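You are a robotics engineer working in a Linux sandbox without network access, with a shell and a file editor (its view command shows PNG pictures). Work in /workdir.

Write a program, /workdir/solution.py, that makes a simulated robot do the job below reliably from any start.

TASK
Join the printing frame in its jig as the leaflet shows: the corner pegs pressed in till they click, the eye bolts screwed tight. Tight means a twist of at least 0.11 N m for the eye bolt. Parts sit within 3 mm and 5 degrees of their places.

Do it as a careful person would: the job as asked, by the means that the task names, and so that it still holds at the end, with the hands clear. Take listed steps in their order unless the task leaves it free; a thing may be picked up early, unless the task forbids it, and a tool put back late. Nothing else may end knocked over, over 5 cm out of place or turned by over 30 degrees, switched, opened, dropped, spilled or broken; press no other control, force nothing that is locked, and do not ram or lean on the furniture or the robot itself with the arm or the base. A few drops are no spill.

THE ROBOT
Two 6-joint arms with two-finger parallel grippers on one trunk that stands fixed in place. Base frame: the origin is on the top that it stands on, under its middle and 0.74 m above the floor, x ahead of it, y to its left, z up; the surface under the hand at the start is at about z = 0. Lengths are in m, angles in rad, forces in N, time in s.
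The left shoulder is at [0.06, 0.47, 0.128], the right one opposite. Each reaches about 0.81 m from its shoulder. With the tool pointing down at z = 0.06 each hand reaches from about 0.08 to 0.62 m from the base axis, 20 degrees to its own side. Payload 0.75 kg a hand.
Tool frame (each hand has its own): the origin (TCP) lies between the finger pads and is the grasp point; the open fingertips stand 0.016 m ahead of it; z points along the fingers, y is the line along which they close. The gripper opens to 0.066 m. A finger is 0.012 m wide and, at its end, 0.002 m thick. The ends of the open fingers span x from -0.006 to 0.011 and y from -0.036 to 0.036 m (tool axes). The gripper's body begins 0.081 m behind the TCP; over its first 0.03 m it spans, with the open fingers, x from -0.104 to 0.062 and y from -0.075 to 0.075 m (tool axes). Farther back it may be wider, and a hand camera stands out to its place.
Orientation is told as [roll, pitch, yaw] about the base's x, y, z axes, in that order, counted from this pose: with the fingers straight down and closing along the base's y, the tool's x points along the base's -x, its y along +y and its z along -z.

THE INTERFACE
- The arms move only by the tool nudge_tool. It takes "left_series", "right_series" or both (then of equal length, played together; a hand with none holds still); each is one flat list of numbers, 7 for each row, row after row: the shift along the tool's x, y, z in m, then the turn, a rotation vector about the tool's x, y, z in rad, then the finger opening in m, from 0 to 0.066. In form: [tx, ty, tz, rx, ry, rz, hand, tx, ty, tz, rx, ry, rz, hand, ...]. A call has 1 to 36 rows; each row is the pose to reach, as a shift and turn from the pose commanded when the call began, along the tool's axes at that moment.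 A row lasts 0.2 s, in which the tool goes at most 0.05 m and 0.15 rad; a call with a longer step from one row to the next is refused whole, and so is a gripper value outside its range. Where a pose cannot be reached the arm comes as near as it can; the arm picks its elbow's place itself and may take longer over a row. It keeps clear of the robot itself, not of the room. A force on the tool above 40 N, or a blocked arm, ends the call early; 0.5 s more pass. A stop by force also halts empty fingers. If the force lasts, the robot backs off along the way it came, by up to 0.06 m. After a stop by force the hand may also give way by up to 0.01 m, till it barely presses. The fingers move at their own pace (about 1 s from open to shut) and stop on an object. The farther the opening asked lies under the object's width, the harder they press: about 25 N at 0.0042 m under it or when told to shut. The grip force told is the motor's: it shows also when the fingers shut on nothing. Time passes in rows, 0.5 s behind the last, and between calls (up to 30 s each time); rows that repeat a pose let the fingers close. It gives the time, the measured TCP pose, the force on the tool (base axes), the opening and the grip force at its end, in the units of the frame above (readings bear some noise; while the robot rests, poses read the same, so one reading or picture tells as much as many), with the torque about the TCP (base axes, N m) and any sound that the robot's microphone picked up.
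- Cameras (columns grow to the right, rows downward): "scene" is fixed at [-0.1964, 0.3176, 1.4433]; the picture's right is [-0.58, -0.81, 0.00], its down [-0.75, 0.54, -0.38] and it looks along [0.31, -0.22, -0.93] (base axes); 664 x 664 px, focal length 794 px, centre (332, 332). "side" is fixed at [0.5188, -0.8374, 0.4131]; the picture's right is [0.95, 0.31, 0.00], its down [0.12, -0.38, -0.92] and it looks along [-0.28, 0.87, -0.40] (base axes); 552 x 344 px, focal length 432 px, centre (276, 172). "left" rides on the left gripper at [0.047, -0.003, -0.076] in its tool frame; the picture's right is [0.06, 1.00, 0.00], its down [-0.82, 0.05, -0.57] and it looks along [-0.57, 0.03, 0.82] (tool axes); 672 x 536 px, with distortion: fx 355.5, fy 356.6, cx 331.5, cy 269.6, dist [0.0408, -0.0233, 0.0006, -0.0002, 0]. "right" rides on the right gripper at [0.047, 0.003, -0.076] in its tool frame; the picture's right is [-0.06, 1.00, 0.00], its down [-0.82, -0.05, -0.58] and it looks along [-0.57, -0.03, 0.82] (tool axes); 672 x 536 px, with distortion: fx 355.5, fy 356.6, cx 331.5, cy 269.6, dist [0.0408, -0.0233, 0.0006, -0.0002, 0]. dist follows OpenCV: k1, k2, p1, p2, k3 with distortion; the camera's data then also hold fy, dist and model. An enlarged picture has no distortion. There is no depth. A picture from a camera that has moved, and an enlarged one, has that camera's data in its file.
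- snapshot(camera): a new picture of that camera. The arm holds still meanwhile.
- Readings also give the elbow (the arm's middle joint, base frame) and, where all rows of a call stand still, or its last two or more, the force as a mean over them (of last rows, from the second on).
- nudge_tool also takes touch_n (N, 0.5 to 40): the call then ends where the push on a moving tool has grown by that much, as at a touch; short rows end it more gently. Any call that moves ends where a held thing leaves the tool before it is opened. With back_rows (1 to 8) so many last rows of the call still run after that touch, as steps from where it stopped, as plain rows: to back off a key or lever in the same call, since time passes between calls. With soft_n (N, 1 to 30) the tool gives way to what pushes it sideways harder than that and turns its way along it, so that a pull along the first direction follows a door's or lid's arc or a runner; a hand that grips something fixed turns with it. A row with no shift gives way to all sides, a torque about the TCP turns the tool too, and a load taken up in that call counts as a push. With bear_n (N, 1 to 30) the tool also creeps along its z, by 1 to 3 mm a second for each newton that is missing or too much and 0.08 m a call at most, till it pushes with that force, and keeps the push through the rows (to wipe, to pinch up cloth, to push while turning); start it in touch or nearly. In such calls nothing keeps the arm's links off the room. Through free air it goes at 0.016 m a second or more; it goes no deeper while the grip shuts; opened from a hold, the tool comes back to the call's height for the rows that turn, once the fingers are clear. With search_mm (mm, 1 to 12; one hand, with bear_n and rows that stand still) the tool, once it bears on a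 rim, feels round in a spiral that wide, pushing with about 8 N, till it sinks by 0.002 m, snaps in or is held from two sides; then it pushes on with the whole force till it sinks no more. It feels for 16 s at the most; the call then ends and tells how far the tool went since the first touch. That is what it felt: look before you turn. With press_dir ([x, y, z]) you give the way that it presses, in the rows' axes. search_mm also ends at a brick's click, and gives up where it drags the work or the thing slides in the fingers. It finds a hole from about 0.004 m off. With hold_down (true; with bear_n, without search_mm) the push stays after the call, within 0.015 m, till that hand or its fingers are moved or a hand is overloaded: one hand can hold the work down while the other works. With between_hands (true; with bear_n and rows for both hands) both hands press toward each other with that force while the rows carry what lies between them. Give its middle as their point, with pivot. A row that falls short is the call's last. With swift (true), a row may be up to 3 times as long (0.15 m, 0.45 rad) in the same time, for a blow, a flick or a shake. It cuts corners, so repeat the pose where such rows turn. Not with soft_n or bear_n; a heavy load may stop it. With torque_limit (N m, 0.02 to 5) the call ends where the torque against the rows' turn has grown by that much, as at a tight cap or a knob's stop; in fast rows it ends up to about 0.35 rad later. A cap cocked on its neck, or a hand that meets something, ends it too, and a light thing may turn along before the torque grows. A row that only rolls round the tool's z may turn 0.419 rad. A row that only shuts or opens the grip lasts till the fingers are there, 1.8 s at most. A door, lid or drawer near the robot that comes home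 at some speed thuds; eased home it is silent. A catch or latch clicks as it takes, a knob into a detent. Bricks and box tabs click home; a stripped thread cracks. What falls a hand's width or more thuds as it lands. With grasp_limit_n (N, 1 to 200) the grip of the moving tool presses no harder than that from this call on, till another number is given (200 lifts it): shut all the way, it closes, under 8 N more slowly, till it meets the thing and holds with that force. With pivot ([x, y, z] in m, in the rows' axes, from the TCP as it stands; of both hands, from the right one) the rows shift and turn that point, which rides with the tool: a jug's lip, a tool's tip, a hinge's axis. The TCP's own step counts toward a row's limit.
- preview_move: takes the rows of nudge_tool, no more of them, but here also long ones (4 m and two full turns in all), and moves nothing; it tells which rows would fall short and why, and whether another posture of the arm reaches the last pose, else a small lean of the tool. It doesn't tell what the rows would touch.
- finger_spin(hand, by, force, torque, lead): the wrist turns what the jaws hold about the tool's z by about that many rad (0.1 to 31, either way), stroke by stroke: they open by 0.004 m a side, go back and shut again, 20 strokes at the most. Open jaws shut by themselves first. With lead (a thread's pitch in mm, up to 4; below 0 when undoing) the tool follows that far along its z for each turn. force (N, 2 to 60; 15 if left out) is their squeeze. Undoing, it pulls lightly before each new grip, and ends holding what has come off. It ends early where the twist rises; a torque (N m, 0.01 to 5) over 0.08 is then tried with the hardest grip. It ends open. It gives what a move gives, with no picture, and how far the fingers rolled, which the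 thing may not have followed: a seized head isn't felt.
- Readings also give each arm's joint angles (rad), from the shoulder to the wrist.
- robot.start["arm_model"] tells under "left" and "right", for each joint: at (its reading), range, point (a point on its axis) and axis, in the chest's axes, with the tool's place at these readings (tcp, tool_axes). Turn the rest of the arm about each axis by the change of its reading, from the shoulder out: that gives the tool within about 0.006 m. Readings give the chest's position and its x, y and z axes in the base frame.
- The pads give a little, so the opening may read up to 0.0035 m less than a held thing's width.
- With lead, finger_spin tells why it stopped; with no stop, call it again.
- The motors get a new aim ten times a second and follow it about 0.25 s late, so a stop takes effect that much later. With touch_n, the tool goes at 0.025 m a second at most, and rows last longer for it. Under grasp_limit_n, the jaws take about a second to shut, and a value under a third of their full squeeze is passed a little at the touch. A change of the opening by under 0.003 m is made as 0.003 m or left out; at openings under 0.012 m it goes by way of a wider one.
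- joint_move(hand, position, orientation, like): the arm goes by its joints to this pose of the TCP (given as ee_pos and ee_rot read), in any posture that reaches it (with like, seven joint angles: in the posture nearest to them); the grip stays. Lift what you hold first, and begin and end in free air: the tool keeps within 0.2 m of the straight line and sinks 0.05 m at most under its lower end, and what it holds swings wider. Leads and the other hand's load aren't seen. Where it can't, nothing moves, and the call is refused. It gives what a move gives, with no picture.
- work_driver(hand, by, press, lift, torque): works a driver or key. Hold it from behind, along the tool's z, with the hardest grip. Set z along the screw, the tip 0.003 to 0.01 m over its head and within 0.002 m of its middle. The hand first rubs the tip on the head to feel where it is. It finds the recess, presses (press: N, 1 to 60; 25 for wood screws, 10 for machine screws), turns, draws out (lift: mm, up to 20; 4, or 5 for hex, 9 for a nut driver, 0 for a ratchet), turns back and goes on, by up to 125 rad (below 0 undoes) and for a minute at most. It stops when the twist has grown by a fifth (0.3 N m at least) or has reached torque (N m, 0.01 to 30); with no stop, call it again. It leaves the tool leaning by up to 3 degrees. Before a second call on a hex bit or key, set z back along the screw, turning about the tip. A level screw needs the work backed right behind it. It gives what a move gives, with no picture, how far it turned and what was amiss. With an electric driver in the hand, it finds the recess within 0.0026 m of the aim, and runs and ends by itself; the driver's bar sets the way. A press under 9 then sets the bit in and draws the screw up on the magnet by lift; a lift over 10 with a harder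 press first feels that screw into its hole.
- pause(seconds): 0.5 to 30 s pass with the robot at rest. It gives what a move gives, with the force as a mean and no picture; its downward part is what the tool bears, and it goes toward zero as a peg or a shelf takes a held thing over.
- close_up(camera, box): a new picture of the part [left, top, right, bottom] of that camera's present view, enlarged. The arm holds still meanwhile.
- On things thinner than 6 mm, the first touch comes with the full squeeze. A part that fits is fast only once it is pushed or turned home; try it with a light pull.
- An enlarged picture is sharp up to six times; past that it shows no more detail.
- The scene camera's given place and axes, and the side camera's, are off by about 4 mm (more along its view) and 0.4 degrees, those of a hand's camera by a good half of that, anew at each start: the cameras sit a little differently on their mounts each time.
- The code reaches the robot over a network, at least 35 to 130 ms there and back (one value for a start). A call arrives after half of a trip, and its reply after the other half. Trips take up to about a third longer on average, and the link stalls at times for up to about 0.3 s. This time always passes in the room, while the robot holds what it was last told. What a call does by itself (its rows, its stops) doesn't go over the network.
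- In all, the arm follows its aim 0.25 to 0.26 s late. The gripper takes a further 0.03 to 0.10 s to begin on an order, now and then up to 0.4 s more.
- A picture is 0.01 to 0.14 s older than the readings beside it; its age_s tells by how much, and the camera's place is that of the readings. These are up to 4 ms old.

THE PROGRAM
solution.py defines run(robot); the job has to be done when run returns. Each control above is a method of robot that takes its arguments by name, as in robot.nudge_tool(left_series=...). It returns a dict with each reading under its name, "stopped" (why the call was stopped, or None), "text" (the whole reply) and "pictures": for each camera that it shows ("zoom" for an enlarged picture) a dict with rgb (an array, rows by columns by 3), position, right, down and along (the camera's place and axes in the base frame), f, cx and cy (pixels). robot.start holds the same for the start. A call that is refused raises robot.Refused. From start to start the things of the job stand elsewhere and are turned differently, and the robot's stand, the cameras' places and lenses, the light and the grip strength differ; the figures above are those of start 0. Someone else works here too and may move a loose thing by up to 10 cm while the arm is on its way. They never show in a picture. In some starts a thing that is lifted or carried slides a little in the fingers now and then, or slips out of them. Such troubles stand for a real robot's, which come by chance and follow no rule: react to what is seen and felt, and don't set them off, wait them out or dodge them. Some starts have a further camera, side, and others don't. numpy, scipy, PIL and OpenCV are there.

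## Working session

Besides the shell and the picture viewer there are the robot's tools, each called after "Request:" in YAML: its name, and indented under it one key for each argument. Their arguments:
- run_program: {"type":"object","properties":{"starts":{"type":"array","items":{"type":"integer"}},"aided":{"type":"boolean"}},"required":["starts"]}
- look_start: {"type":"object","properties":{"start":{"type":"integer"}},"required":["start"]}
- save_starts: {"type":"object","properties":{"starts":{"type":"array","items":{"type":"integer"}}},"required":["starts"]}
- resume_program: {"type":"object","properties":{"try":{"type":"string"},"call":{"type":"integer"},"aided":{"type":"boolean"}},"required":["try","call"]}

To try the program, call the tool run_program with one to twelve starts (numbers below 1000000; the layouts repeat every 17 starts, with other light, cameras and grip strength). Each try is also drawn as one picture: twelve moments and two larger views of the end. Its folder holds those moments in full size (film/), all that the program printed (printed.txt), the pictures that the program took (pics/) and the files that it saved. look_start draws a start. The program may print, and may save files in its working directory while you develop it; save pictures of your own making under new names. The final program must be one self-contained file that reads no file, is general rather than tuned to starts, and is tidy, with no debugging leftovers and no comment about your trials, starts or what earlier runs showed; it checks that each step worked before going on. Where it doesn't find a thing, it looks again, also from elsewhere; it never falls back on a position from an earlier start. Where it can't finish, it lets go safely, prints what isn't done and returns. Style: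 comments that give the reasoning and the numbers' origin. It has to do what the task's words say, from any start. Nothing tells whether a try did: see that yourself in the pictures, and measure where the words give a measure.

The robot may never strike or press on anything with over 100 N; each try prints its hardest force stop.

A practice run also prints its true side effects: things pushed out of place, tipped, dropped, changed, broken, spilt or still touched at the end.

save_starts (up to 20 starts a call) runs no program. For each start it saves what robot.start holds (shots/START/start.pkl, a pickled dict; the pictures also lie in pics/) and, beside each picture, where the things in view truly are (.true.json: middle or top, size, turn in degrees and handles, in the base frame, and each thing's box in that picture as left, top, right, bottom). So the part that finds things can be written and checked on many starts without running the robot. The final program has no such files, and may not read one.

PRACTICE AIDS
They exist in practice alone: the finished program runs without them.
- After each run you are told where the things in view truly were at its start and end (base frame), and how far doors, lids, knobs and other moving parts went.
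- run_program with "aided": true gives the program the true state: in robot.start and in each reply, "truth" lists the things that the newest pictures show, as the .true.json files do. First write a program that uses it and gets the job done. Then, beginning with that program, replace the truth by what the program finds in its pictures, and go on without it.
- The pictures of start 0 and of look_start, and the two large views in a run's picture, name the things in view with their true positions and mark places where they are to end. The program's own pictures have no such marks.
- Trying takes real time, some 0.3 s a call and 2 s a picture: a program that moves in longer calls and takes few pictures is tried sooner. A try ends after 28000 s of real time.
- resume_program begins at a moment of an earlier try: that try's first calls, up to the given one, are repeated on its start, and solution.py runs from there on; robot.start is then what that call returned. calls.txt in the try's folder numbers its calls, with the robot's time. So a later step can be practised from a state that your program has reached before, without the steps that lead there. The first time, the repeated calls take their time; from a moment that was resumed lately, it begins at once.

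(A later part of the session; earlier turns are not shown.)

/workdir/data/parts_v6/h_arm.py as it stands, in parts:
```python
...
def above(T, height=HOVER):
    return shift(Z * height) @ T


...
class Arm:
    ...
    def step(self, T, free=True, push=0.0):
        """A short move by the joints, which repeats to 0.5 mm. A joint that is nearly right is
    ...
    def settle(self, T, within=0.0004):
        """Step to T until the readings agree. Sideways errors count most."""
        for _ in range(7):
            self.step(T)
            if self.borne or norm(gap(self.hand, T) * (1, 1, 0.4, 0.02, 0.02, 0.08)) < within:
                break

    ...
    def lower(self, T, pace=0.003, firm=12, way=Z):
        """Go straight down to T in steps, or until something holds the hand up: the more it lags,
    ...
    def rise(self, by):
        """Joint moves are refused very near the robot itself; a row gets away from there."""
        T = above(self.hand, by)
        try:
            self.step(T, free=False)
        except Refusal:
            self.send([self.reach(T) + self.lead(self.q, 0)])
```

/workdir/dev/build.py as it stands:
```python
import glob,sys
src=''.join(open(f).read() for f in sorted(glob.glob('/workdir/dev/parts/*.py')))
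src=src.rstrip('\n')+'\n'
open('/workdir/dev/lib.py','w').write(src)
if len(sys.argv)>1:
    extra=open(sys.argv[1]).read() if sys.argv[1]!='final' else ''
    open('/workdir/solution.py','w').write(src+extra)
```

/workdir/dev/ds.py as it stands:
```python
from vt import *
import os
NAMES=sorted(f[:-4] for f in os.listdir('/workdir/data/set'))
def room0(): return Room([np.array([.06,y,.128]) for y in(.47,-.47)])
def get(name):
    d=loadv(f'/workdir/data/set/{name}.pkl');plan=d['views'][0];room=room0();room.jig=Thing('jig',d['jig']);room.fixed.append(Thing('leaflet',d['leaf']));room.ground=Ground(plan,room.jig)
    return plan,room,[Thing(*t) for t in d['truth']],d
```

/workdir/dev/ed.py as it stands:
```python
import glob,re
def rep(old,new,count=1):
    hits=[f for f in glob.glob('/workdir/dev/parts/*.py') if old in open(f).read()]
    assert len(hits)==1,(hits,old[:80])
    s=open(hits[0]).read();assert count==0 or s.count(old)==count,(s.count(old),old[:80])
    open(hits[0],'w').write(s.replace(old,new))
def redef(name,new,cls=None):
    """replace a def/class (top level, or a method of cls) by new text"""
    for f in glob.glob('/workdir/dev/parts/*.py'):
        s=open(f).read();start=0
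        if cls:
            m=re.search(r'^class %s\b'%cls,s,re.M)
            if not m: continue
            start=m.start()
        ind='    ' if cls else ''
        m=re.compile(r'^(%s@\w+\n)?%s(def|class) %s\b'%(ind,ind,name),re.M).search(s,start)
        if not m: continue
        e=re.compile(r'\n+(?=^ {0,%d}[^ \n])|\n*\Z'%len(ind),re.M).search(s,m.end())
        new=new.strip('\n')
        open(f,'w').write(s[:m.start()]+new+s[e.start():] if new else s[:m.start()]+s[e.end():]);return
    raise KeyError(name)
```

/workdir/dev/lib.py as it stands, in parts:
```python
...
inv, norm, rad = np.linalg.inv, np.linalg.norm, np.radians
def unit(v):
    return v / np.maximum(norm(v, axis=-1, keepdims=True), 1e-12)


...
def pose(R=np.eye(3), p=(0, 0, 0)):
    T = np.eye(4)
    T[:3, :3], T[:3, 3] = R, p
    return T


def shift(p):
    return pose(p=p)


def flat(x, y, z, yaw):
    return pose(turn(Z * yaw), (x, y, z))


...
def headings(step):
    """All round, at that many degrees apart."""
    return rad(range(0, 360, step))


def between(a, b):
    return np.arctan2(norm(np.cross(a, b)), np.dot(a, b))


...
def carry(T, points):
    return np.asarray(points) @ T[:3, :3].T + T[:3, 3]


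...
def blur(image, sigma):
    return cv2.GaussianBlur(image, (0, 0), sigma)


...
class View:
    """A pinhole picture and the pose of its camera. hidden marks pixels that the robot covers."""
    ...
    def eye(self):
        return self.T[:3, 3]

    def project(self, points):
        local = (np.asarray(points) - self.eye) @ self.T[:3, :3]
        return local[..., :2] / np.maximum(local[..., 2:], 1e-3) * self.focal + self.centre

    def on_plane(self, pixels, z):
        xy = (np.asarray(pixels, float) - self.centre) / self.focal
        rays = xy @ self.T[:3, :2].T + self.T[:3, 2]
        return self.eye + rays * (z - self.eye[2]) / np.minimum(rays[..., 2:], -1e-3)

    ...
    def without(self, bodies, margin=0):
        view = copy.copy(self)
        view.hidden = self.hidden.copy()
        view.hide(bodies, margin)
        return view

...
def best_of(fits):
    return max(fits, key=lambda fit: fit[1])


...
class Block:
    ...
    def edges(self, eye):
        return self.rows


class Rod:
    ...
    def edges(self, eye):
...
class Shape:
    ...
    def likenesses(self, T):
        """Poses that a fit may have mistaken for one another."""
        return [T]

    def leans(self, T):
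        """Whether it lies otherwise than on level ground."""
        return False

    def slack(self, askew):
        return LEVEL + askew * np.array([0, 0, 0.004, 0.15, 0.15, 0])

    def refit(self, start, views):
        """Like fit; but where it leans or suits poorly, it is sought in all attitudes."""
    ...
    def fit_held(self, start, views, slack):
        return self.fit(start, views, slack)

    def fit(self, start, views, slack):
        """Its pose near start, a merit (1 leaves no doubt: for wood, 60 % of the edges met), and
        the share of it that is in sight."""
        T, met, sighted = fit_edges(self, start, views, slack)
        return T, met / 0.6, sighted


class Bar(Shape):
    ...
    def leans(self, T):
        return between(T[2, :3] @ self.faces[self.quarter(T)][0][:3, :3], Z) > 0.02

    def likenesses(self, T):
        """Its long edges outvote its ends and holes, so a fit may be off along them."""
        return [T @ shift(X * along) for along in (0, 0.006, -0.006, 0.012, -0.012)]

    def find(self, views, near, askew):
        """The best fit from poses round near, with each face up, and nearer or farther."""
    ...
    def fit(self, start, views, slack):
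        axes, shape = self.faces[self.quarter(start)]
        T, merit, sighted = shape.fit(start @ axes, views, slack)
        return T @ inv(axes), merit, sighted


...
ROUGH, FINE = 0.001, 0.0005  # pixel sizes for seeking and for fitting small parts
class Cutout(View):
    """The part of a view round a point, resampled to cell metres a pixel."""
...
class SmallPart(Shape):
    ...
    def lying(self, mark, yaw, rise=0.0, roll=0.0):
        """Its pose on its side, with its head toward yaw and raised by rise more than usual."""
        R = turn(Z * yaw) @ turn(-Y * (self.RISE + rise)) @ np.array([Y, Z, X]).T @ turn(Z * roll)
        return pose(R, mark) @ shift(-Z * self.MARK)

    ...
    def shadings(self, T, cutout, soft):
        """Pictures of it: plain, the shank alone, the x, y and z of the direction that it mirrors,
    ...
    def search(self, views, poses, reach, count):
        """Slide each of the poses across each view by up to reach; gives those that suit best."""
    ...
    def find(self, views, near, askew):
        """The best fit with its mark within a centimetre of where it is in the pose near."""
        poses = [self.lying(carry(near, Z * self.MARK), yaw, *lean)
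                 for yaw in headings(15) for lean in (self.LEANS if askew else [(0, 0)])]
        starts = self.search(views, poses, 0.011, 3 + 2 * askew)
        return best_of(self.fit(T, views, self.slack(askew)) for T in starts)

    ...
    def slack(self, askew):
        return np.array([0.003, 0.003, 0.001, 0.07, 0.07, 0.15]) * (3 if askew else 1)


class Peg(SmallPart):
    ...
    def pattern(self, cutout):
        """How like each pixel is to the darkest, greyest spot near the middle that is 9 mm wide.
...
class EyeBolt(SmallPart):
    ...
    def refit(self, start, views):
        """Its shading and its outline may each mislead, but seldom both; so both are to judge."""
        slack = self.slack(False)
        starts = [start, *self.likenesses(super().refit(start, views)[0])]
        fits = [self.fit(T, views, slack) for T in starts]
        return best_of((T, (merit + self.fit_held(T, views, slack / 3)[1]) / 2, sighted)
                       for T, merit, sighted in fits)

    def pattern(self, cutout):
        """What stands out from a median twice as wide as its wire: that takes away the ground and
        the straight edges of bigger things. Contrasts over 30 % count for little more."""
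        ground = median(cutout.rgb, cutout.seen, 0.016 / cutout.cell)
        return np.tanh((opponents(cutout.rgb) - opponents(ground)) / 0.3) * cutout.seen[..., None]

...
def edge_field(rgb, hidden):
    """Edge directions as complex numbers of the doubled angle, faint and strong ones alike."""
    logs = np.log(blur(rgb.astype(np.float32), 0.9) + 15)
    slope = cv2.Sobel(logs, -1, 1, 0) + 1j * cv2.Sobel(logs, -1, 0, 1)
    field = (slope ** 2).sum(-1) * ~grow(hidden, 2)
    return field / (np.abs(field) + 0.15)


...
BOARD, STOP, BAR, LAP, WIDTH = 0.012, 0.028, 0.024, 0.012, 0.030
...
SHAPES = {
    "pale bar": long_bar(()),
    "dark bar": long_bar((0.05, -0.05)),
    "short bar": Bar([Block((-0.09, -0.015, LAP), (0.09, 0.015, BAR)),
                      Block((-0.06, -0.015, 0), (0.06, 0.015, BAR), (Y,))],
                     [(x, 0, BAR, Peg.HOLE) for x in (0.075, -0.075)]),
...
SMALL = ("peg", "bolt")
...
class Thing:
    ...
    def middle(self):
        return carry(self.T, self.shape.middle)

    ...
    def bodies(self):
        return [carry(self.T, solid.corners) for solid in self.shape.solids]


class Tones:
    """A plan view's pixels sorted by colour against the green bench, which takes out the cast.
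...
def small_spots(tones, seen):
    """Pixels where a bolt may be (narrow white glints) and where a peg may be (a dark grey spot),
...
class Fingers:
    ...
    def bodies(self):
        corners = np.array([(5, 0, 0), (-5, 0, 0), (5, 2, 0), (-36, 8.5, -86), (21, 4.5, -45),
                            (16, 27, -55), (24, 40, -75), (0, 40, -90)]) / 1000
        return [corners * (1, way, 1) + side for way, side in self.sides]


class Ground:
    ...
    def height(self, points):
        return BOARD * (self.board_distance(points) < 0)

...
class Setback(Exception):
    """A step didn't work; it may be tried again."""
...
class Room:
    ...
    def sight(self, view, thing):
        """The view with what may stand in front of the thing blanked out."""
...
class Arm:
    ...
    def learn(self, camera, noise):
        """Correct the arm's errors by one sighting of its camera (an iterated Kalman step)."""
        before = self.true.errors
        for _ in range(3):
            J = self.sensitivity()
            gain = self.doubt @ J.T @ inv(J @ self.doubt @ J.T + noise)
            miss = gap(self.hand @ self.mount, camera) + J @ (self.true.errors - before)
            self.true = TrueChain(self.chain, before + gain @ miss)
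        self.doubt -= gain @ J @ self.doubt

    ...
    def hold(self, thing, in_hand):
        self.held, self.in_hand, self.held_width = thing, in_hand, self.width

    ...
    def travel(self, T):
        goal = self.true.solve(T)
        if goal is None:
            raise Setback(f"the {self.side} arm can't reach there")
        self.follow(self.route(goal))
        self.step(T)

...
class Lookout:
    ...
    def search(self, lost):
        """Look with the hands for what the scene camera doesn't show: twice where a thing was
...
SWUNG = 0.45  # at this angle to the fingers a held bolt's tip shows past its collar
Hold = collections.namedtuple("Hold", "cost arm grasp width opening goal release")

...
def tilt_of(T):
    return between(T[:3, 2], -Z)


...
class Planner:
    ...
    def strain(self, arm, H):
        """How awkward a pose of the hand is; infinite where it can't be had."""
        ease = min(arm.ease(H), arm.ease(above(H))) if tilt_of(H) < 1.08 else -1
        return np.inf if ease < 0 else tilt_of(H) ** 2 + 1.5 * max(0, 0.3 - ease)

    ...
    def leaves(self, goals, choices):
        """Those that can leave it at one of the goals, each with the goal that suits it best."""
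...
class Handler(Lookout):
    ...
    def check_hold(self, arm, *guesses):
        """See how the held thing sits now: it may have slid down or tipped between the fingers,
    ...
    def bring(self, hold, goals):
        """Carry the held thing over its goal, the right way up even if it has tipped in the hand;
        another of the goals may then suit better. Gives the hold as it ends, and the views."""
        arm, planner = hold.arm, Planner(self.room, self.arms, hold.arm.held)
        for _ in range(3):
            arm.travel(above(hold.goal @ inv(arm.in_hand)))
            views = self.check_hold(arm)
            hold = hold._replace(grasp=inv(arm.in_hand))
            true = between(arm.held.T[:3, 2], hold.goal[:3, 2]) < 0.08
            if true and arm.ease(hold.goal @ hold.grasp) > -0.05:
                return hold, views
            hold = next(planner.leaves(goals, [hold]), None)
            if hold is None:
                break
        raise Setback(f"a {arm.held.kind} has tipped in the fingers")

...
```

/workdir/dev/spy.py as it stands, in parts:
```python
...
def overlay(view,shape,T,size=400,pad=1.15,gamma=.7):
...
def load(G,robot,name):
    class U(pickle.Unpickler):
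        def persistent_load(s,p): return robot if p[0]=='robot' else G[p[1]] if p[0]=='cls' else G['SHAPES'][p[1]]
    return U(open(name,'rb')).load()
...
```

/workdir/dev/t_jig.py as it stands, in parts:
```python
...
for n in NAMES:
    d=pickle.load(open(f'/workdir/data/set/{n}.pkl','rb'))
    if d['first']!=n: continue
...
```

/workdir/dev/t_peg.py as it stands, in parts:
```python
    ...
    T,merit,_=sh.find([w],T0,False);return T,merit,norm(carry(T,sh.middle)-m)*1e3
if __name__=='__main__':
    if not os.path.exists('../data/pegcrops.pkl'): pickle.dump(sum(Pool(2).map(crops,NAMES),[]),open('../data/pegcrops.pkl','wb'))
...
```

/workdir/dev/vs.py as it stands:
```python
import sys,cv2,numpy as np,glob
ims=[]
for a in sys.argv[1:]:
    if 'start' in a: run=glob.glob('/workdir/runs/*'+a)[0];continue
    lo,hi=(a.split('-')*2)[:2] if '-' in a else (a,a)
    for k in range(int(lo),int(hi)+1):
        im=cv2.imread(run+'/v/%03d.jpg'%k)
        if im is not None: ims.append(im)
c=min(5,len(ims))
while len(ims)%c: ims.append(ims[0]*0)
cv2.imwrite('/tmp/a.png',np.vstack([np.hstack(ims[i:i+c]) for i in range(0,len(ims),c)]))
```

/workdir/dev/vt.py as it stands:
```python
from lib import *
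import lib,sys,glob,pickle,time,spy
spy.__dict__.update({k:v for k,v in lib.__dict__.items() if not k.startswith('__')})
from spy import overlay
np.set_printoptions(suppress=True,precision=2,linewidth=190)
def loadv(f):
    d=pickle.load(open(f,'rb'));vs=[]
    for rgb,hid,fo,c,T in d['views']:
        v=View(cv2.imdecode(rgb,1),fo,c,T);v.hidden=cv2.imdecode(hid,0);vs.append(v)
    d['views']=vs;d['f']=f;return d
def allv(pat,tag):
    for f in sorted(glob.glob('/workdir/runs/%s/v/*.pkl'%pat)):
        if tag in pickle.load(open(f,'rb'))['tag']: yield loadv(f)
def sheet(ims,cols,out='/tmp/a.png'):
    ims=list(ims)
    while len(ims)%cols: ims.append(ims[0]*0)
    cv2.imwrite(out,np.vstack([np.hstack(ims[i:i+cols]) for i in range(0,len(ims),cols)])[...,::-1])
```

View /tmp/a.png

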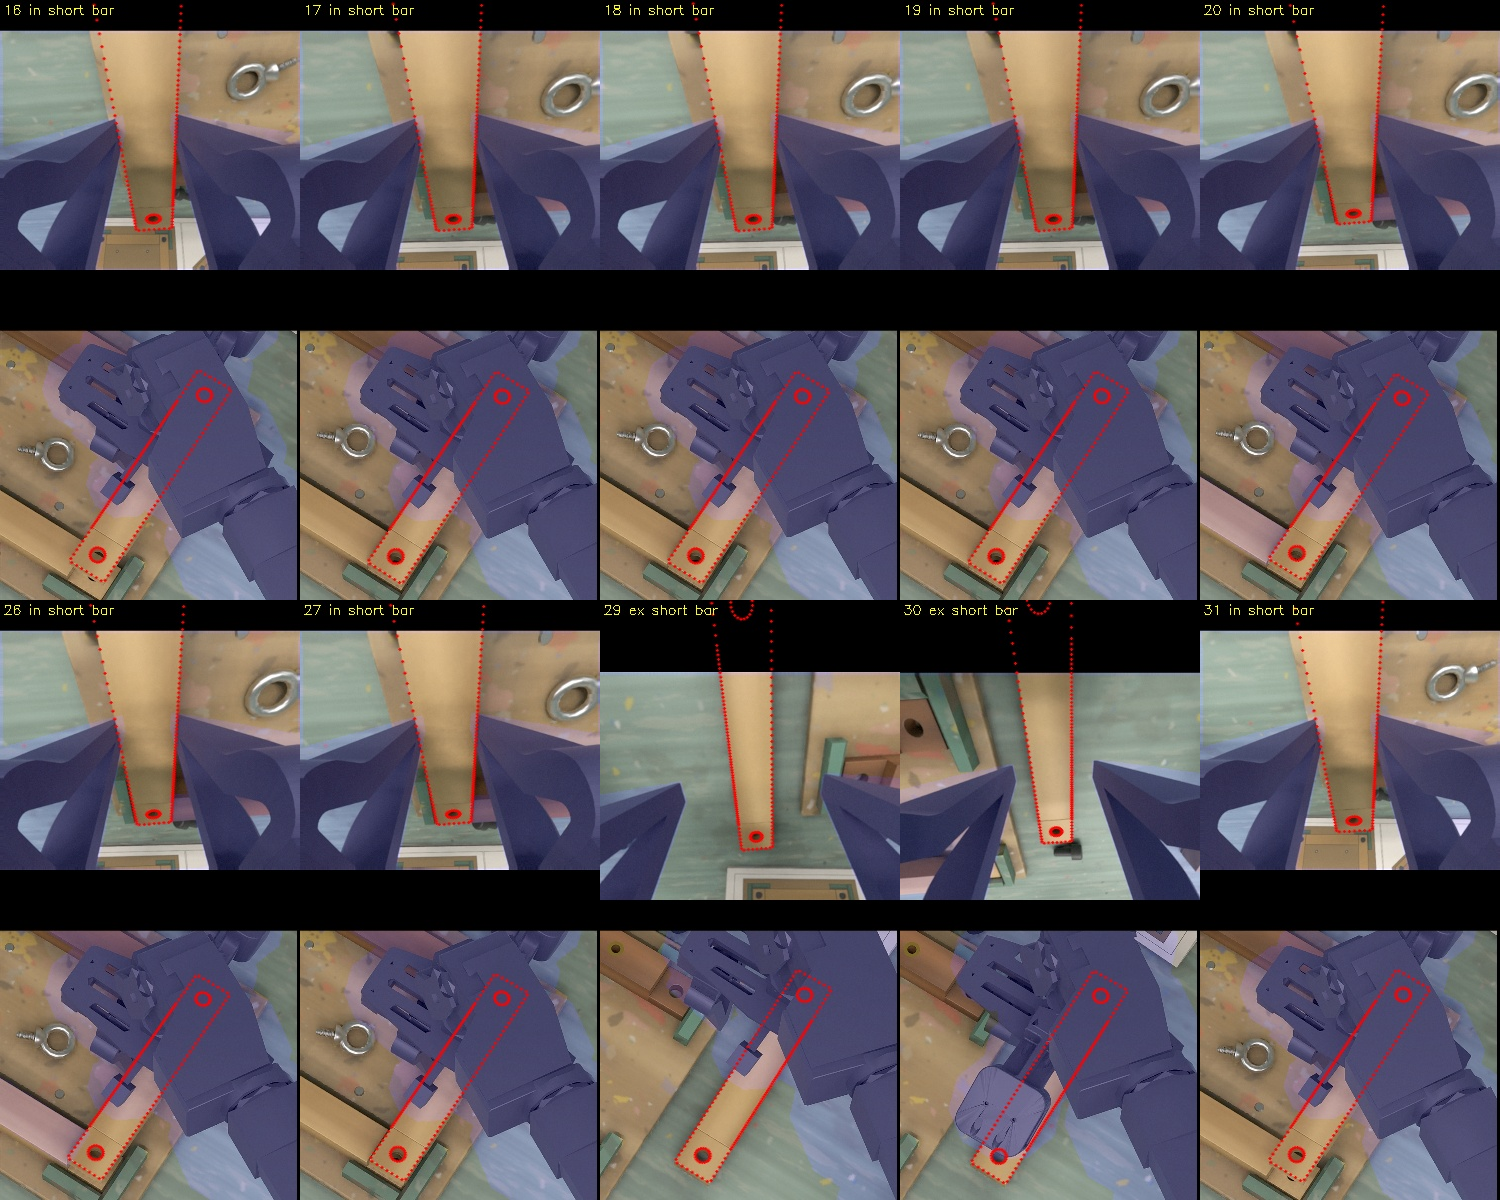

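```bash
cd /workdir/runs; for r in 040_start113 040_start104; do awk '/SEAT_BAR/{printf "\nSEAT ";s=1} /LET_GO|SETBACK/{s=0} s&&/lower left/{printf "%s/",$NF} s&&/in hand/{gsub(/[\[\]]/," ");printf "%s ",$7}' $r/log.txt; done; echo; cat 0{35,38,40}_start*/log.txt | awk '/SEAT_BAR/{s=1;n=0} s&&/LET_GO|SETBACK/{s=0;print n} s&&/lower left/{n++}' | sort -n | uniq -c | tr '\n' ';'; sed -n '/    def lower/,/    def /p;/    def step/,/    def /p;/    def settle/,/    def /p' ../dev/parts/h_arm.py
```

```text
SEAT 6.4/48.6 1.3/-50.5 
SEAT 0.3/-6.3 
SEAT 8.0/79.2 0.8/-74.1 
SEAT 12.0/4.1 12.5/-1.1 12.6/-0.9 7.7/76.1 7.9/-4.1 7.9/3.6 7.9/-0.9 7.9/0.6 7.9/-1.7 7.7/-3.3 7.8/0.5 
SEAT 7.9/78.8 8.1/-1.6 7.8/-0.3 8.0/-1.8 8.1/1.7 8.1/-2.2 7.7/1.7 8.1/-1.3 7.9/0.9 8.0/-0. 8.0/1.7 
SEAT 7.4/76.2 1.9/-65.1 
SEAT 0.9/3.5 
SEAT 0.6/-0.5 
SEAT 7.1/74.6 2.6/-55.9 
SEAT 7.9/79.7 7.7/0.7 8.0/-2. 7.7/-3.6 8.0/4.6 8.1/0.4 7.9/-2.8 7.9/0.6 7.8/3. 7.8/-3.3 7.9/-1.7 
SEAT 0.3/0.2 
     70 1;     23 2;      5 3;      9 4;      4 5;      4 6;      1 7;     16 11;    def step(self, T, free=True, push=0.0):
        """A short move by the joints, which repeats to 0.5 mm. A joint that is nearly right is
        aimed at the middle of its dead band, where it rests. Misses in free air teach the trim.

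        To push down at T (N), each joint is aimed on by as much as it will give under that load.
        """
        goal = self.reach(T)
        tool, joints, axes = self.chain.frames(goal)
        goal -= push * np.cross(axes, tool[:3, 3] - joints)[:, 2] / STIFFNESS
        nearly = np.abs(goal - self.q) <= (0.0008, 0.0012, 0.0015, 0.002, 0.002, 0.002)
        way = np.sign(goal - self.q) * ~nearly
        aim = goal + self.lead(goal, way)
        tool = self.chain.tool(aim)
        self.call(self.robot.joint_move, aim, dict(
            hand=self.side, position=tool[:3, 3].tolist(),
            like=np.insert(aim * self.chain.sign, 2, 0).tolist(),
            orientation=Rotation.from_matrix(tool[:3, :3] @ DOWN).as_euler("xyz").tolist()))
        if free:
            self.unhindered()
            way *= not self.borne
            miss = np.clip(goal - self.q, -0.008, 0.008)
            self.trim += miss * np.array([0.3 * way ** 2, 0.07 * way])

    def settle(self, T, within=0.0004):
    def settle(self, T, within=0.0004):
        """Step to T until the readings agree. Sideways errors count most."""
        for _ in range(7):
            self.step(T)
            if self.borne or norm(gap(self.hand, T) * (1, 1, 0.4, 0.02, 0.02, 0.08)) < within:
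                break

    def grip(self, opening, **options):
    def lower(self, T, pace=0.003, firm=12, way=Z):
        """Go straight down to T in steps, or until something holds the hand up: the more it lags,
        the less than firm (N) it takes to tell that. Gives how far short it has stayed."""
        short = way @ (self.hand - T)[:3, 3]
        for aimed in np.linspace(short, 0, 2 + int(max(short, 0) / pace))[1:]:
            self.step(shift(way * aimed) @ T, free=False)
            short = way @ (self.hand - T)[:3, 3]
            if self.read("force")[2] > max(2.5, firm - 3000 * (short - aimed)):
                break
        return short

    def push(self, T, force):
```

```bash
cd /workdir/dev; cat > e_tmp.py <<'EOF'
from ed import *
redef('seat_bar','''
    def seat_bar(self, arm, goal):
        """Lower a bar between the jig's stops, which leave it a millimetre all round.

        Where one end catches, the bar tips in the fingers; it is then eased toward its low end,
        which pushes a long bar there out to its stop, and the caught end is tried to either side.
        Pressed down, it comes level by itself. Now and then it is lifted and set 3.5 mm over, so
        that the other end goes in first: it may be that end's long bar that lies too far in.
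        """
        R, place = (goal @ inv(arm.in_hand))[:3, :3], goal
        shifts = [(1.2, 0), (2, 0.8), (2, -0.8), (3.5, 0), (2, 0), (2.8, 1.6), (2, -1.6), (3.5, 0),
                  (2.5, 0), (2, 2.4), (2, -2.4), (0, 0)]  # mm along it and aside, after each try

        def hand_at(T):
            return pose(T[:3, :3] @ goal[:3, :3].T @ R, (T @ inv(arm.in_hand))[:3, 3])

        arm.step(above(hand_at(goal), STOP - BOARD + 0.008))
        arm.settle(above(hand_at(goal), STOP - BOARD + 0.003), 0.0006)
        for along, aside in np.divide(shifts, 1000):
            left = arm.lower(above(hand_at(place), -0.001))
            self.check_hold(arm, goal)
            slope = arm.held.T[2, 0]
            if arm.held.T[2, 3] - goal[2, 3] < 0.003 and abs(slope) < 0.025:
                return
            high = np.sign(slope) * (abs(slope) > 0.025)  # which end is up
            if along > 0.003:
                high, left = high or 1, left + LAP
                arm.rise(LAP + 0.003)
            place = goal @ flat(-along * high, aside / (1 + abs(high)), 0, high * aside / 0.18)
            arm.step(above(hand_at(place), left + 0.003), free=False)
        raise Setback(f"a {arm.held.kind} won't go into the jig")
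''','Handler')
EOF
./py e_tmp.py; ./py build.py; sed -n 528,543p ../runs/040_start104/log.txt | cut -c1-120; sed -n 24,30p ../runs/040_start104/log.txt | cut -c1-120; sed -n 288,297p ../runs/040_start105/log.txt | cut -c1-120; grep -A1 "isn't where" ../runs/040_start1{04,05,10,11}/log.txt | grep examine | cut -c1-160; sed -n '/    def route/,/    def travel/p' parts/h_arm.py
```

```text
 #490 INSERT 
      #491 step r z66.0 [-0.5 -0.7 -1.  -2.8  0.   1.3] F [-1.   0.2 -0.4] M-4 w16.4 
      #492 step r z62.0 [-0.5 -0.  -1.   1.4  0.2  1.1] F [-2.5 -2.3  0.4] M-3 w16.4 
      #493 step r z62.0 [-0.5 -0.3 -1.2 -3.8  4.7  2.5] F [ 1.1  1.  -1.6] M0 w16.4 
      #494 step r z62.0 [-0.5 -0.2 -0.9 -3.6  4.2  2.6] F [ 1.1  2.  -1.7] M-2 w16.4 
      #495 step r z62.0 [-0.4 -0.2 -0.6 -3.3  3.6  2.7] F [ 1.6  1.4 -2.2] M-6 w16.4 
      #496 step r z58.5 [ 0.5  0.3  1.6  7.1 -5.1 -2.1] F [-0.2 -1.4  1.9] M1 w16.4 *
      #497 step r z55.6 [ 0.6  0.4  4.3  6.8 -4.6 -4.2] F [-1.6 -2.2  3.7] M-2 w16.4 *
    lower left 15.9
    TEXT#498 the right tool went since the first touch: [-0.0076, 0.0094, -0.0074] stopped in row 3 (right hand): it san
      #499 step r z52.6 [-0.1 -0.   0.1  0.1 -0.3  1.1] F [ 0.2 -0.4  1.1] M-1 w16.4 *
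    bear [-7.6  9.4 -7.3  4.6 -0.7  8.1]
  in hand [  1.1  -0.1  -0.1   0.5 580.7  10. ] merit 0.90 0.63 n 24 v 43
      #502 step r z65.9 [-1.4  0.3 -0.6 -2.4 -9.1  5.3] F [ 2.2  2.3 -1.8] M-8 w16.4 *
    #502 travel right [365.1  63.9  90.1] tilt 1.89
#502 SETBACK the right arm finds no clear way @ route < travel < bring < set_small < work < run < run < <module> < _ru
 #43 HOVER 
    #45 travel left [320.2  94.4 100.8] tilt 0.00
      #47 step l z100.8 [ 0.2  0.6 -0.3 -0.4 -0.7  1.7] F [-1.6  2.4 -1.2] M-3 w66.0 
    innov left [ 0.2 -1.4 -0.2  5.8  0.4  1.5]
#49 SETBACK a bolt isn't where it was @ dismiss < visit < take < clear < lay_bar < work < run < run < <module>
  examine bolt [0. 0. 0. 0. 0. 0.] merit 0.53/0.73 nv 1 askew n 23 v 1
CHECKPOINT ck_0.9742.pkl [50]
    innov right [-0.  -0.1 -0.  -0.4 -1.3  0.1]
  in hand [  -0.8   -0.1   -0.3    1.5 -160.9   -2.2] merit 1.18 0.30 n 32 v 21
 #285 LET_GO 
    #286 grip 40.0 -> 40.0 0.0 moved [-2.  -0.8 -3.9 -9.9  3.9 -0.4]
      #287 step r z24.4 [-0.  -0.3 -3.2 -5.4  3.3  4.3] F [ 0.8  0.2 -2.2] M-1 w40.0 *
      #288 step r z36.4 [ 0.4 -0.1 -2.8 -3.   0.7  7.7] F [-0.3  0.2 -0.9] M0 w40.0 *
      #289 step r z61.4 [-0.1  0.6 -2.9 -2.5  3.5  6.9] F [ 0.9 -0.1 -1.1] M0 w40.0 *
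    innov right [ 0.1  0.3 -0.1  0.9  0.6  0.2]
  examine short bar [ -2.   -0.6  -2.4 -24.   34.3   5.9] merit 1.51/1.00 nv 1 askew n 238 v 22
#291 SETBACK the right short bar has come to lie beside its place @ lay_bar < work < run < run < <module> < _run_code < 
../runs/040_start104/log.txt-  examine bolt [0. 0. 0. 0. 0. 0.] merit 0.53/0.73 nv 1 askew n 23 v 1
../runs/040_start104/log.txt-  examine pale bar [0. 0. 0. 0. 0. 0.] merit 1.60/0.49 nv 1  n 238 v 6
../runs/040_start105/log.txt-  examine short bar [0. 0. 0. 0. 0. 0.] merit 1.67/0.22 nv 1  n 238 v 9
../runs/040_start110/log.txt-  examine peg [0. 0. 0. 0. 0. 0.] merit 1.23/0.86 nv 1  n 7 v 32
../runs/040_start111/log.txt-  examine short bar [0. 0. 0. 0. 0. 0.] merit 1.67/0.44 nv 1  n 238 v 13
    def route(self, goal):
        """The lowest path to those joint angles that keeps 15 mm from everything, less near its
        ends; failing that, one that keeps 5 mm."""
        lifts, pulls = (0.02, 0.06, 0.12, 0.2, 0.35), (0, 0.15, -0.15, 0.35, -0.35, 0.6)
        ways = sorted(itertools.product(lifts, pulls), key=lambda way: 4 * way[0] + abs(way[1]))
        tight = min(0, self.room.clearance(self.sweep_balls([self.q])[0]) - 0.001)
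        for margin, (lift, pull) in itertools.product((0.015, 0.005), ways):
            path = np.vstack([self.q, self.sweep(goal, lift, pull)])
            balls = self.sweep_balls([path[-1], *path, *(path[1:] + path[:-1]) / 2])
            ahead, behind = (norm(balls[..., :3] - end[:, :3], axis=-1) for end in balls[:2])
            balls[..., 3] += np.minimum(margin, np.minimum(ahead / 8, tight + behind / 8))
            if self.chain.margin(path) > 0.02 and self.room.clearance(balls.reshape(-1, 4)) > 0:
                return path[1:]
        raise Setback(f"the {self.side} arm finds no clear way")

    def travel(self, T):
```

```bash
cd /workdir/dev; cat > e_tmp.py <<'EOF'
from ed import *
rep('''        for _ in range(3):
            arm.travel(above(hold.goal @ inv(arm.in_hand)))
''','''        for _ in range(3):
            if hold is None or tilt_of(hold.goal @ inv(arm.in_hand)) > STEEPEST + 0.08:
                break
            arm.travel(above(hold.goal @ inv(arm.in_hand)))
''')
rep('''            hold = next(planner.leaves(goals, [hold]), None)
            if hold is None:
                break
''','''            hold = next(planner.leaves(goals, [hold]), None)
''')
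rep("if tilt_of(H) < 1.08 else -1","if tilt_of(H) < STEEPEST else -1")
rep('''Hold = collections''','''STEEPEST = 1.08  # tilted more than this, the gripper's body comes down to the fingertips' height
Hold = collections''')
EOF
./py e_tmp.py; ./py build.py; grep -n "examine bolt\|thing bolt" ../runs/040_start104/log.txt | head -5 | cut -c1-190; ./py vs.py 040_start104 1-3 040_start105 21-22
```

```text
29:  examine bolt [0. 0. 0. 0. 0. 0.] merit 0.53/0.73 nv 1 askew n 23 v 1
45:    thing bolt holder [290.  326.1  12. ] 1.61 False None
51:    thing bolt [398.1 200.1   8.2] 1.18 False (array([393., 196.,   7.]), array([-5.1, -4.1, -1.2]), -83.0, 100)
52:    thing bolt [329.5 106.8  11.2] 0.65 False (array([317.,  97.,  15.]), array([-12.5,  -9.8,   3.8]), 153.0, 123)
126:    thing bolt holder [290.  326.1  12. ] 1.61 False None
```

View /tmp/a.png

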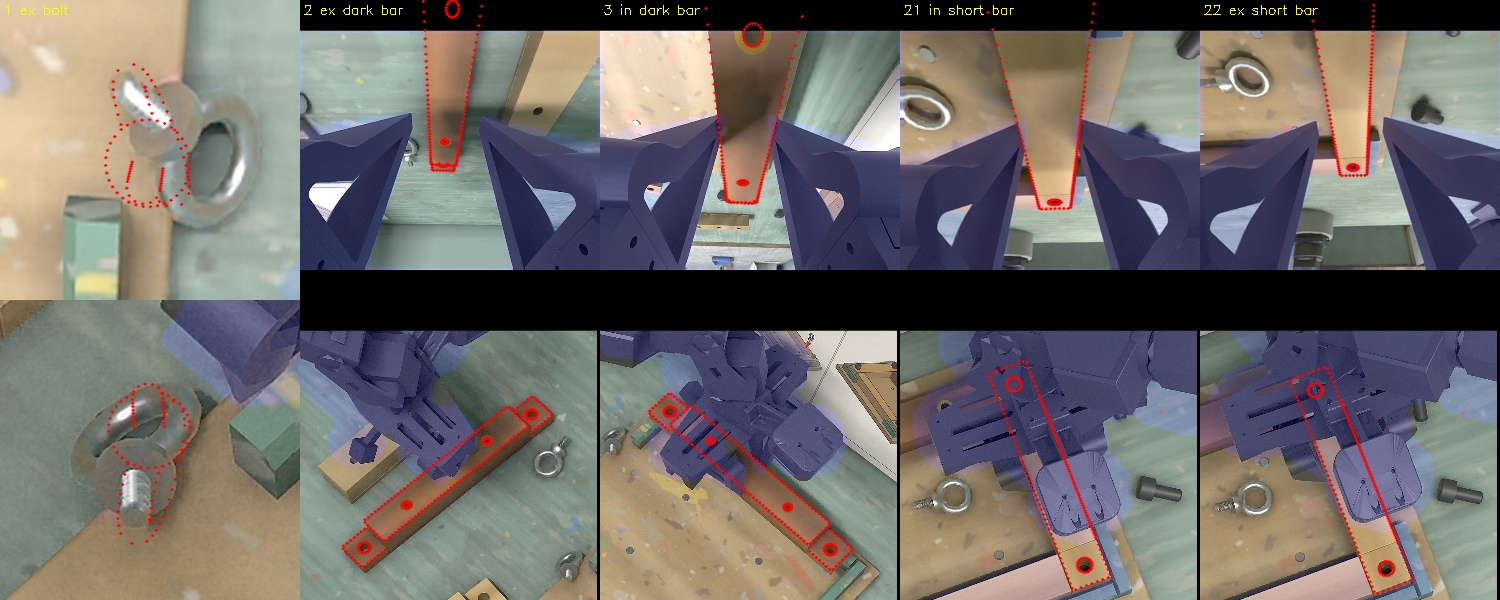

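```bash
cd /workdir/dev; cat > t_tmp.py <<'EOF'
from vt import *
d=loadv('/workdir/runs/040_start104/v/001.pkl');sh=SHAPES['bolt'];vs=d['views'];near=d['T0']
poses=[sh.lying(carry(near,Z*sh.MARK),yaw,*lean) for yaw in headings(15) for lean in sh.LEANS]
ims=[]
for reach in(.011,.018):
    t=time.time();S=sh.search(vs,poses,reach,8);print('t',time.time()-t)
    F=[sh.fit(T,vs,sh.slack(True)) for T in S];print([round(f[1],2) for f in F])
    T=best_of(F)[0];r=sh.refit(T,vs);print(r[1],(carry(r[0],Z*sh.HEAD)-carry(near,Z*sh.HEAD))*1e3,r[0][2,:3])
    ims.append(np.vstack([overlay(v,sh,r[0],300,1.3) for v in vs]))
for v in vs:
    r=sh.find([v],near,True);print(r[1]);ims.append(np.vstack([overlay(v,sh,r[0],300,1.3) for v in vs]))
sheet(ims,4)
EOF
./py t_tmp.py
```

```text
t 1.6479735374450684
[np.float64(0.46), np.float64(0.34), np.float64(0.36), np.float64(0.41), np.float64(0.37), np.float64(0.2), np.float64(0.22), np.float64(0.41)]
0.6106324598838384 [-1.56  4.53 -2.23] [ 0.81 -0.14  0.56]
t 1.9016854763031006
[np.float64(0.46), np.float64(0.34), np.float64(0.36), np.float64(0.41), np.float64(0.37), np.float64(0.11), np.float64(0.13), np.float64(0.2)]
0.6106324598838384 [-1.56  4.53 -2.23] [ 0.81 -0.14  0.56]
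0.7536433914674182
0.4180213993024276
```

View /tmp/a.png

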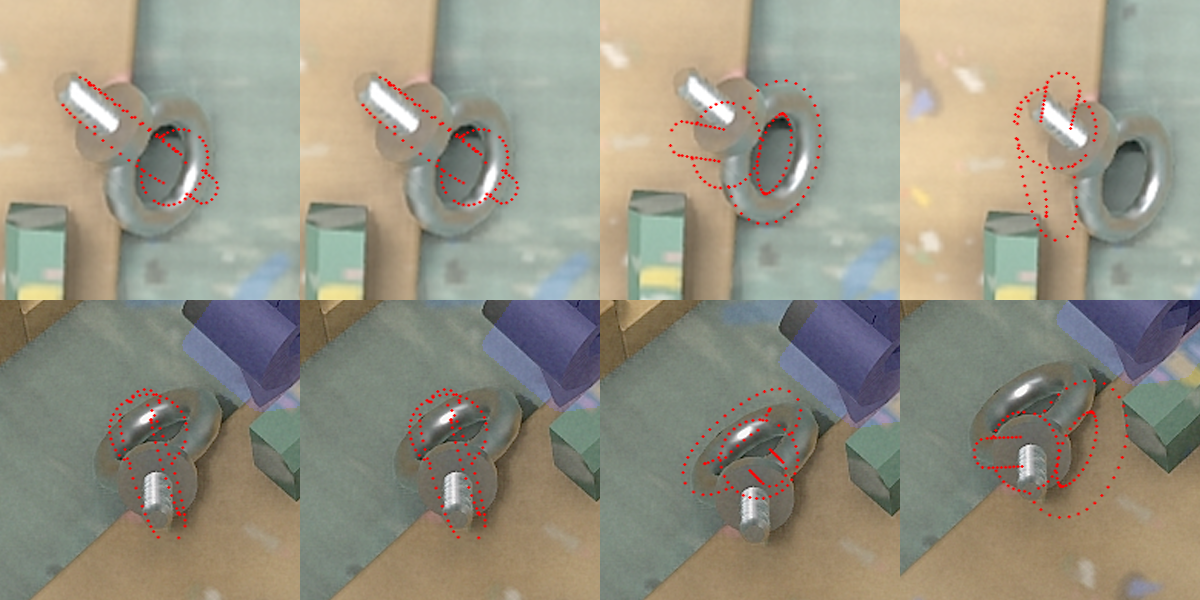

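```bash
cd /workdir/dev; cat > t_lean.py <<'EOF'
"""leaning bolts: plan crops (one view) and close looks (two views)"""
from ds import *
from multiprocessing import Pool
cv2.setNumThreads(1);sh=SHAPES['bolt']
def crop(v,m,r):
    c=np.maximum(v.project(m).astype(int)-r,0);w=View(v.rgb[c[1]:c[1]+2*r,c[0]:c[0]+2*r].copy(),v.focal,v.centre-c,v.T);w.hidden=v.hidden[c[1]:c[1]+2*r,c[0]:c[0]+2*r].copy();return w
def crops(n):
    d=pickle.load(open(f'/workdir/data/set/{n}.pkl','rb'))
    if d['first']!=n and n[:3]!='038' or n=='K12': return []
    plan,room,truth,d=get(n);room.things=[t for t in truth if t.kind not in SMALL];out=[]
    tones=Tones(plan.without(room.bodies(things=room.fixed),1));px=small_spots(tones,tones.plan.hidden==0)['bolt']
    for t in truth:
        if t.kind=='bolt' and t.middle[2]<.04 and len(px) and (d['first']==n or abs(t.T[2,2]+.17)>.15):
            H=plan.on_plane(px,.0116);k=norm(H-carry(t.T,Z*sh.HEAD),axis=1).argmin();h=plan.on_plane(px[k],.0116+room.ground.height(H[k]))
            near=Thing('bolt',sh.lying(h,0))
            if norm(h-t.middle)<.03: out.append((n,[crop(room.sight(plan,near),t.middle,130)],near.T,t.T))
    return out
def looks():
    out=[];rng=np.random.default_rng(0)
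    for d in allv('0[34][3-90]_*','ex bolt'):
        n=d['f'].split('/')[3].replace('start','')+'/'+d['f'][-7:-4]
        if n=='040_104/001': out.append((n,d['views'],d['T0'],[t.T for t in get('040_104_01')[2] if t.kind=='bolt' and t.middle[2]>.012][0]))
        elif sh.leans(d['T']) and sh.fit_held(d['T'],d['views'],sh.slack(0)/3)[1]>1: out.append((n,d['views'],shift(rng.normal(0,.003,3))@d['T'],d['T']))
    return out
def one(c):
    n,vs,T0,Tt=c;t=time.process_time();T,m,_=sh.find(vs,T0,True)
    return T,m,norm((carry(T,sh.middle)-carry(Tt,sh.middle))[:2])*1e3,between(T[:3,2],Tt[:3,2]),time.process_time()-t
if __name__=='__main__':
    f='../data/lean.pkl'
    if not os.path.exists(f): pickle.dump(sum(Pool(2).map(crops,NAMES),[])+looks(),open(f,'wb'))
    C=pickle.load(open(f,'rb'));R=Pool(2).map(one,C);M=np.array([r[1:] for r in R]);bad=(M[:,1]>4.5)|(M[:,2]>.4)
    two=np.array([len(c[1])>1 for c in C]);lean=np.array([abs(c[3][2,2]+.17)>.15 for c in C])
    for name,s in(('plan flat',~two&~lean),('plan lean',~two&lean),('looks',two)): print(name,s.sum(),'bad',bad[s].sum(),'merit good',np.percentile(M[s&~bad,0],(0,10,50)),'bad',M[s&bad,0],'t %.1f'%M[s,3].mean())
    ims=[cv2.putText(overlay(c[1][0],sh,r[0],180,1.3),'%s %.2f'%(c[0],r[1]),(3,12),0,.4,(255,255,0)) for c,r,b in zip(C,R,bad) if b]
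    if ims: sheet(ims[:28],7)
EOF
time ./py t_lean.py
```

```text
plan flat 71 bad 0 merit good [0.87 0.98 1.28] bad [] t 1.4
plan lean 22 bad 5 merit good [0.77 1.1  1.21] bad [0.83 1.27 0.63 0.87 1.06] t 1.4
looks 35 bad 21 merit good [0.56 0.87 1.17] bad [0.35 0.29 0.63 0.7  0.7  0.51 0.92 0.43 0.51 0.05 0.53 0.54 0.77 0.25 0.19 0.46 0.61 0.75 0.97 0.62 0.11] t 3.0
real	2m50.669s
user	5m5.242s
sys	0m11.116s
```

View /tmp/a.png

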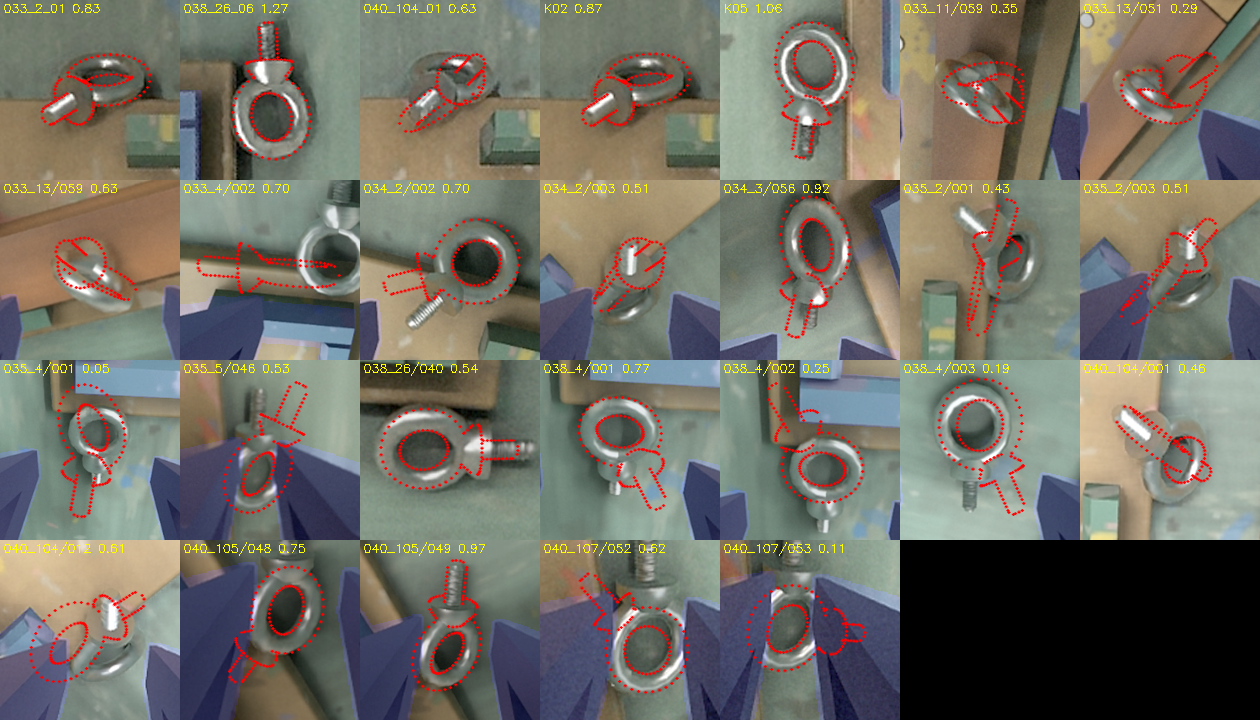

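```bash
cd /workdir/dev; cp -r parts ../data/parts_v7; cat > t_l2.py <<'EOF'
from t_lean import *
K=float(sys.argv[1]);NS=int(sys.argv[2])
def outline(T,c):
    e=sh.edges(carry(inv(T),c.eye));P=carry(T,e[:,:3]);px=c.project(P);n=len(c.seen)
    d=unit(c.project(P+1e-4*e[:,3:6]@T[:3,:3].T)-px)@(1,1j);u,v=np.clip(px.round(),0,n-1).astype(int).T
    im=np.zeros((n,n,2),np.float32);im[v,u]=-np.c_[(d*d).real,(d*d).imag];return blur(im,.8)*2
def best_shift(c,pattern,t,n):
    t=np.float32(t[n:-n,n:-n]);g=2*cv2.matchTemplate(np.float32(pattern),t,cv2.TM_CCORR)-cv2.matchTemplate(np.float32(c.seen),(t**2).sum(-1),cv2.TM_CCORR)
    _,b,_,at=cv2.minMaxLoc(g);return np.subtract(at,n),b
def search(views,poses,reach,count):
    mark,n,ranked=carry(poses[0],Z*sh.MARK),int(reach/ROUGH),[]
    C=[Cutout(v,mark,sh.MARK+.004+reach,ROUGH) for v in views];E=[edge_field(c.rgb,~c.seen) for c in C]
    Pt=[np.dstack([sh.pattern(c)[...,0],K*e.real,K*e.imag]) for c,e in zip(C,E)]
    J=np.vstack([(c.project(mark+ROUGH*np.eye(3))-c.project(mark)).T for c in C]+[.05*Z])/ROUGH;S=np.linalg.pinv(J)
    for T in poses:
        pk=[best_shift(c,p,np.dstack([sh.shadings(T,c,1)@sh.BLEND*.8,K*outline(T,c)]),n) for c,p in zip(C,Pt)]
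        o=np.append([a for a,_ in pk],0);ranked.append((sum(s for _,s in pk)/(1+(norm(o-J@S@o)/5)**2),shift(S@o)@T))
    return [T for _,T in sorted(ranked,key=lambda e:-e[0])[:count]]
def find(views,near):
    poses=[sh.lying(carry(near,Z*sh.MARK),yaw,*l) for yaw in headings(15) for l in sh.LEANS];sl=sh.slack(True)
    F=sorted((sh.fit_held(sh.fit_held(T,views,sl)[0],views,sl) for T in search(views,poses,.011,NS)),key=lambda f:-f[1])
    G=[best_of(sh.fit_held(U,views,sl) for U in sh.likenesses(f[0])) for f in F[:4]]
    R=[sh.fit(g[0],views,sl/3) for g in G]
    return best_of((T,(m+sh.fit_held(T,views,sl/9)[1])/2,s) for T,m,s in R),best_of(G)
def two(c):
    n,vs,T0,Tt=c;t=time.process_time();out=[]
    for T,m,_ in find(vs,T0): out.append((T,m,norm((carry(T,sh.middle)-carry(Tt,sh.middle))[:2])*1e3,between(T[:3,2],Tt[:3,2]),time.process_time()-t))
    return out
C=[c for c in pickle.load(open('../data/lean.pkl','rb')) if (len(c[1])>1 or abs(c[3][2,2]+.17)>.15) and c[3][2,2]<.9]
RR=Pool(2).map(two,C);tw=np.array([len(c[1])>1 for c in C])
for k in(1,0):
    R=[r[k] for r in RR];M=np.array([r[1:] for r in R]);bad=(M[:,1]>4.5)|(M[:,2]>.4)
    for name,s in(('plan',~tw),('looks',tw)): print(k,name,s.sum(),'bad',bad[s].sum(),np.percentile(M[s&~bad,0],(0,10,50)),'bad',M[s&bad,0],'t %.1f'%M[s,3].mean())
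sheet([cv2.putText(overlay(c[1][0],sh,r[0],180,1.3),'%s %.2f'%(c[0],r[1]),(3,12),0,.4,(255,255,0)) for c,r,b in zip(C,R,bad) if b][:28],7)
EOF
./py t_l2.py 0.01 30; ./py t_l2.py 1 30
```

```text
1 plan 22 bad 6 [1.1  1.23 1.27] bad [1.23 1.33 1.29 1.42 1.28 1.15] t 3.5
1 looks 32 bad 17 [1.06 1.16 1.28] bad [1.01 1.21 1.35 1.17 1.06 0.93 0.96 1.31 0.98 1.1  1.07 0.81 1.4  1.26 1.3  1.35 1.23] t 6.9
0 plan 22 bad 4 [0.65 1.08 1.14] bad [0.94 1.22 0.64 0.91] t 3.5
0 looks 32 bad 16 [0.74 0.79 1.11] bad [0.58 0.69 0.57 0.9  0.64 0.76 0.41 0.96 0.59 0.8  0.81 0.92 0.85 0.82 0.59 0.63] t 6.9
1 plan 22 bad 6 [1.1  1.24 1.26] bad [1.2  1.31 1.29 1.39 1.28 1.15] t 3.4
1 looks 32 bad 17 [1.13 1.22 1.31] bad [1.08 1.22 1.01 1.4  1.03 1.15 0.93 1.01 1.3  1.08 1.09 0.79 1.33 1.38 1.32 1.31 1.21] t 6.3
0 plan 22 bad 5 [1.1  1.11 1.16] bad [0.94 0.5  1.22 0.68 0.91] t 3.4
0 looks 32 bad 16 [0.75 0.86 1.12] bad [0.7  0.92 0.69 0.9  0.76 0.74 0.38 0.63 0.58 0.57 0.82 0.9  0.97 0.7  0.57 0.67] t 6.3
```

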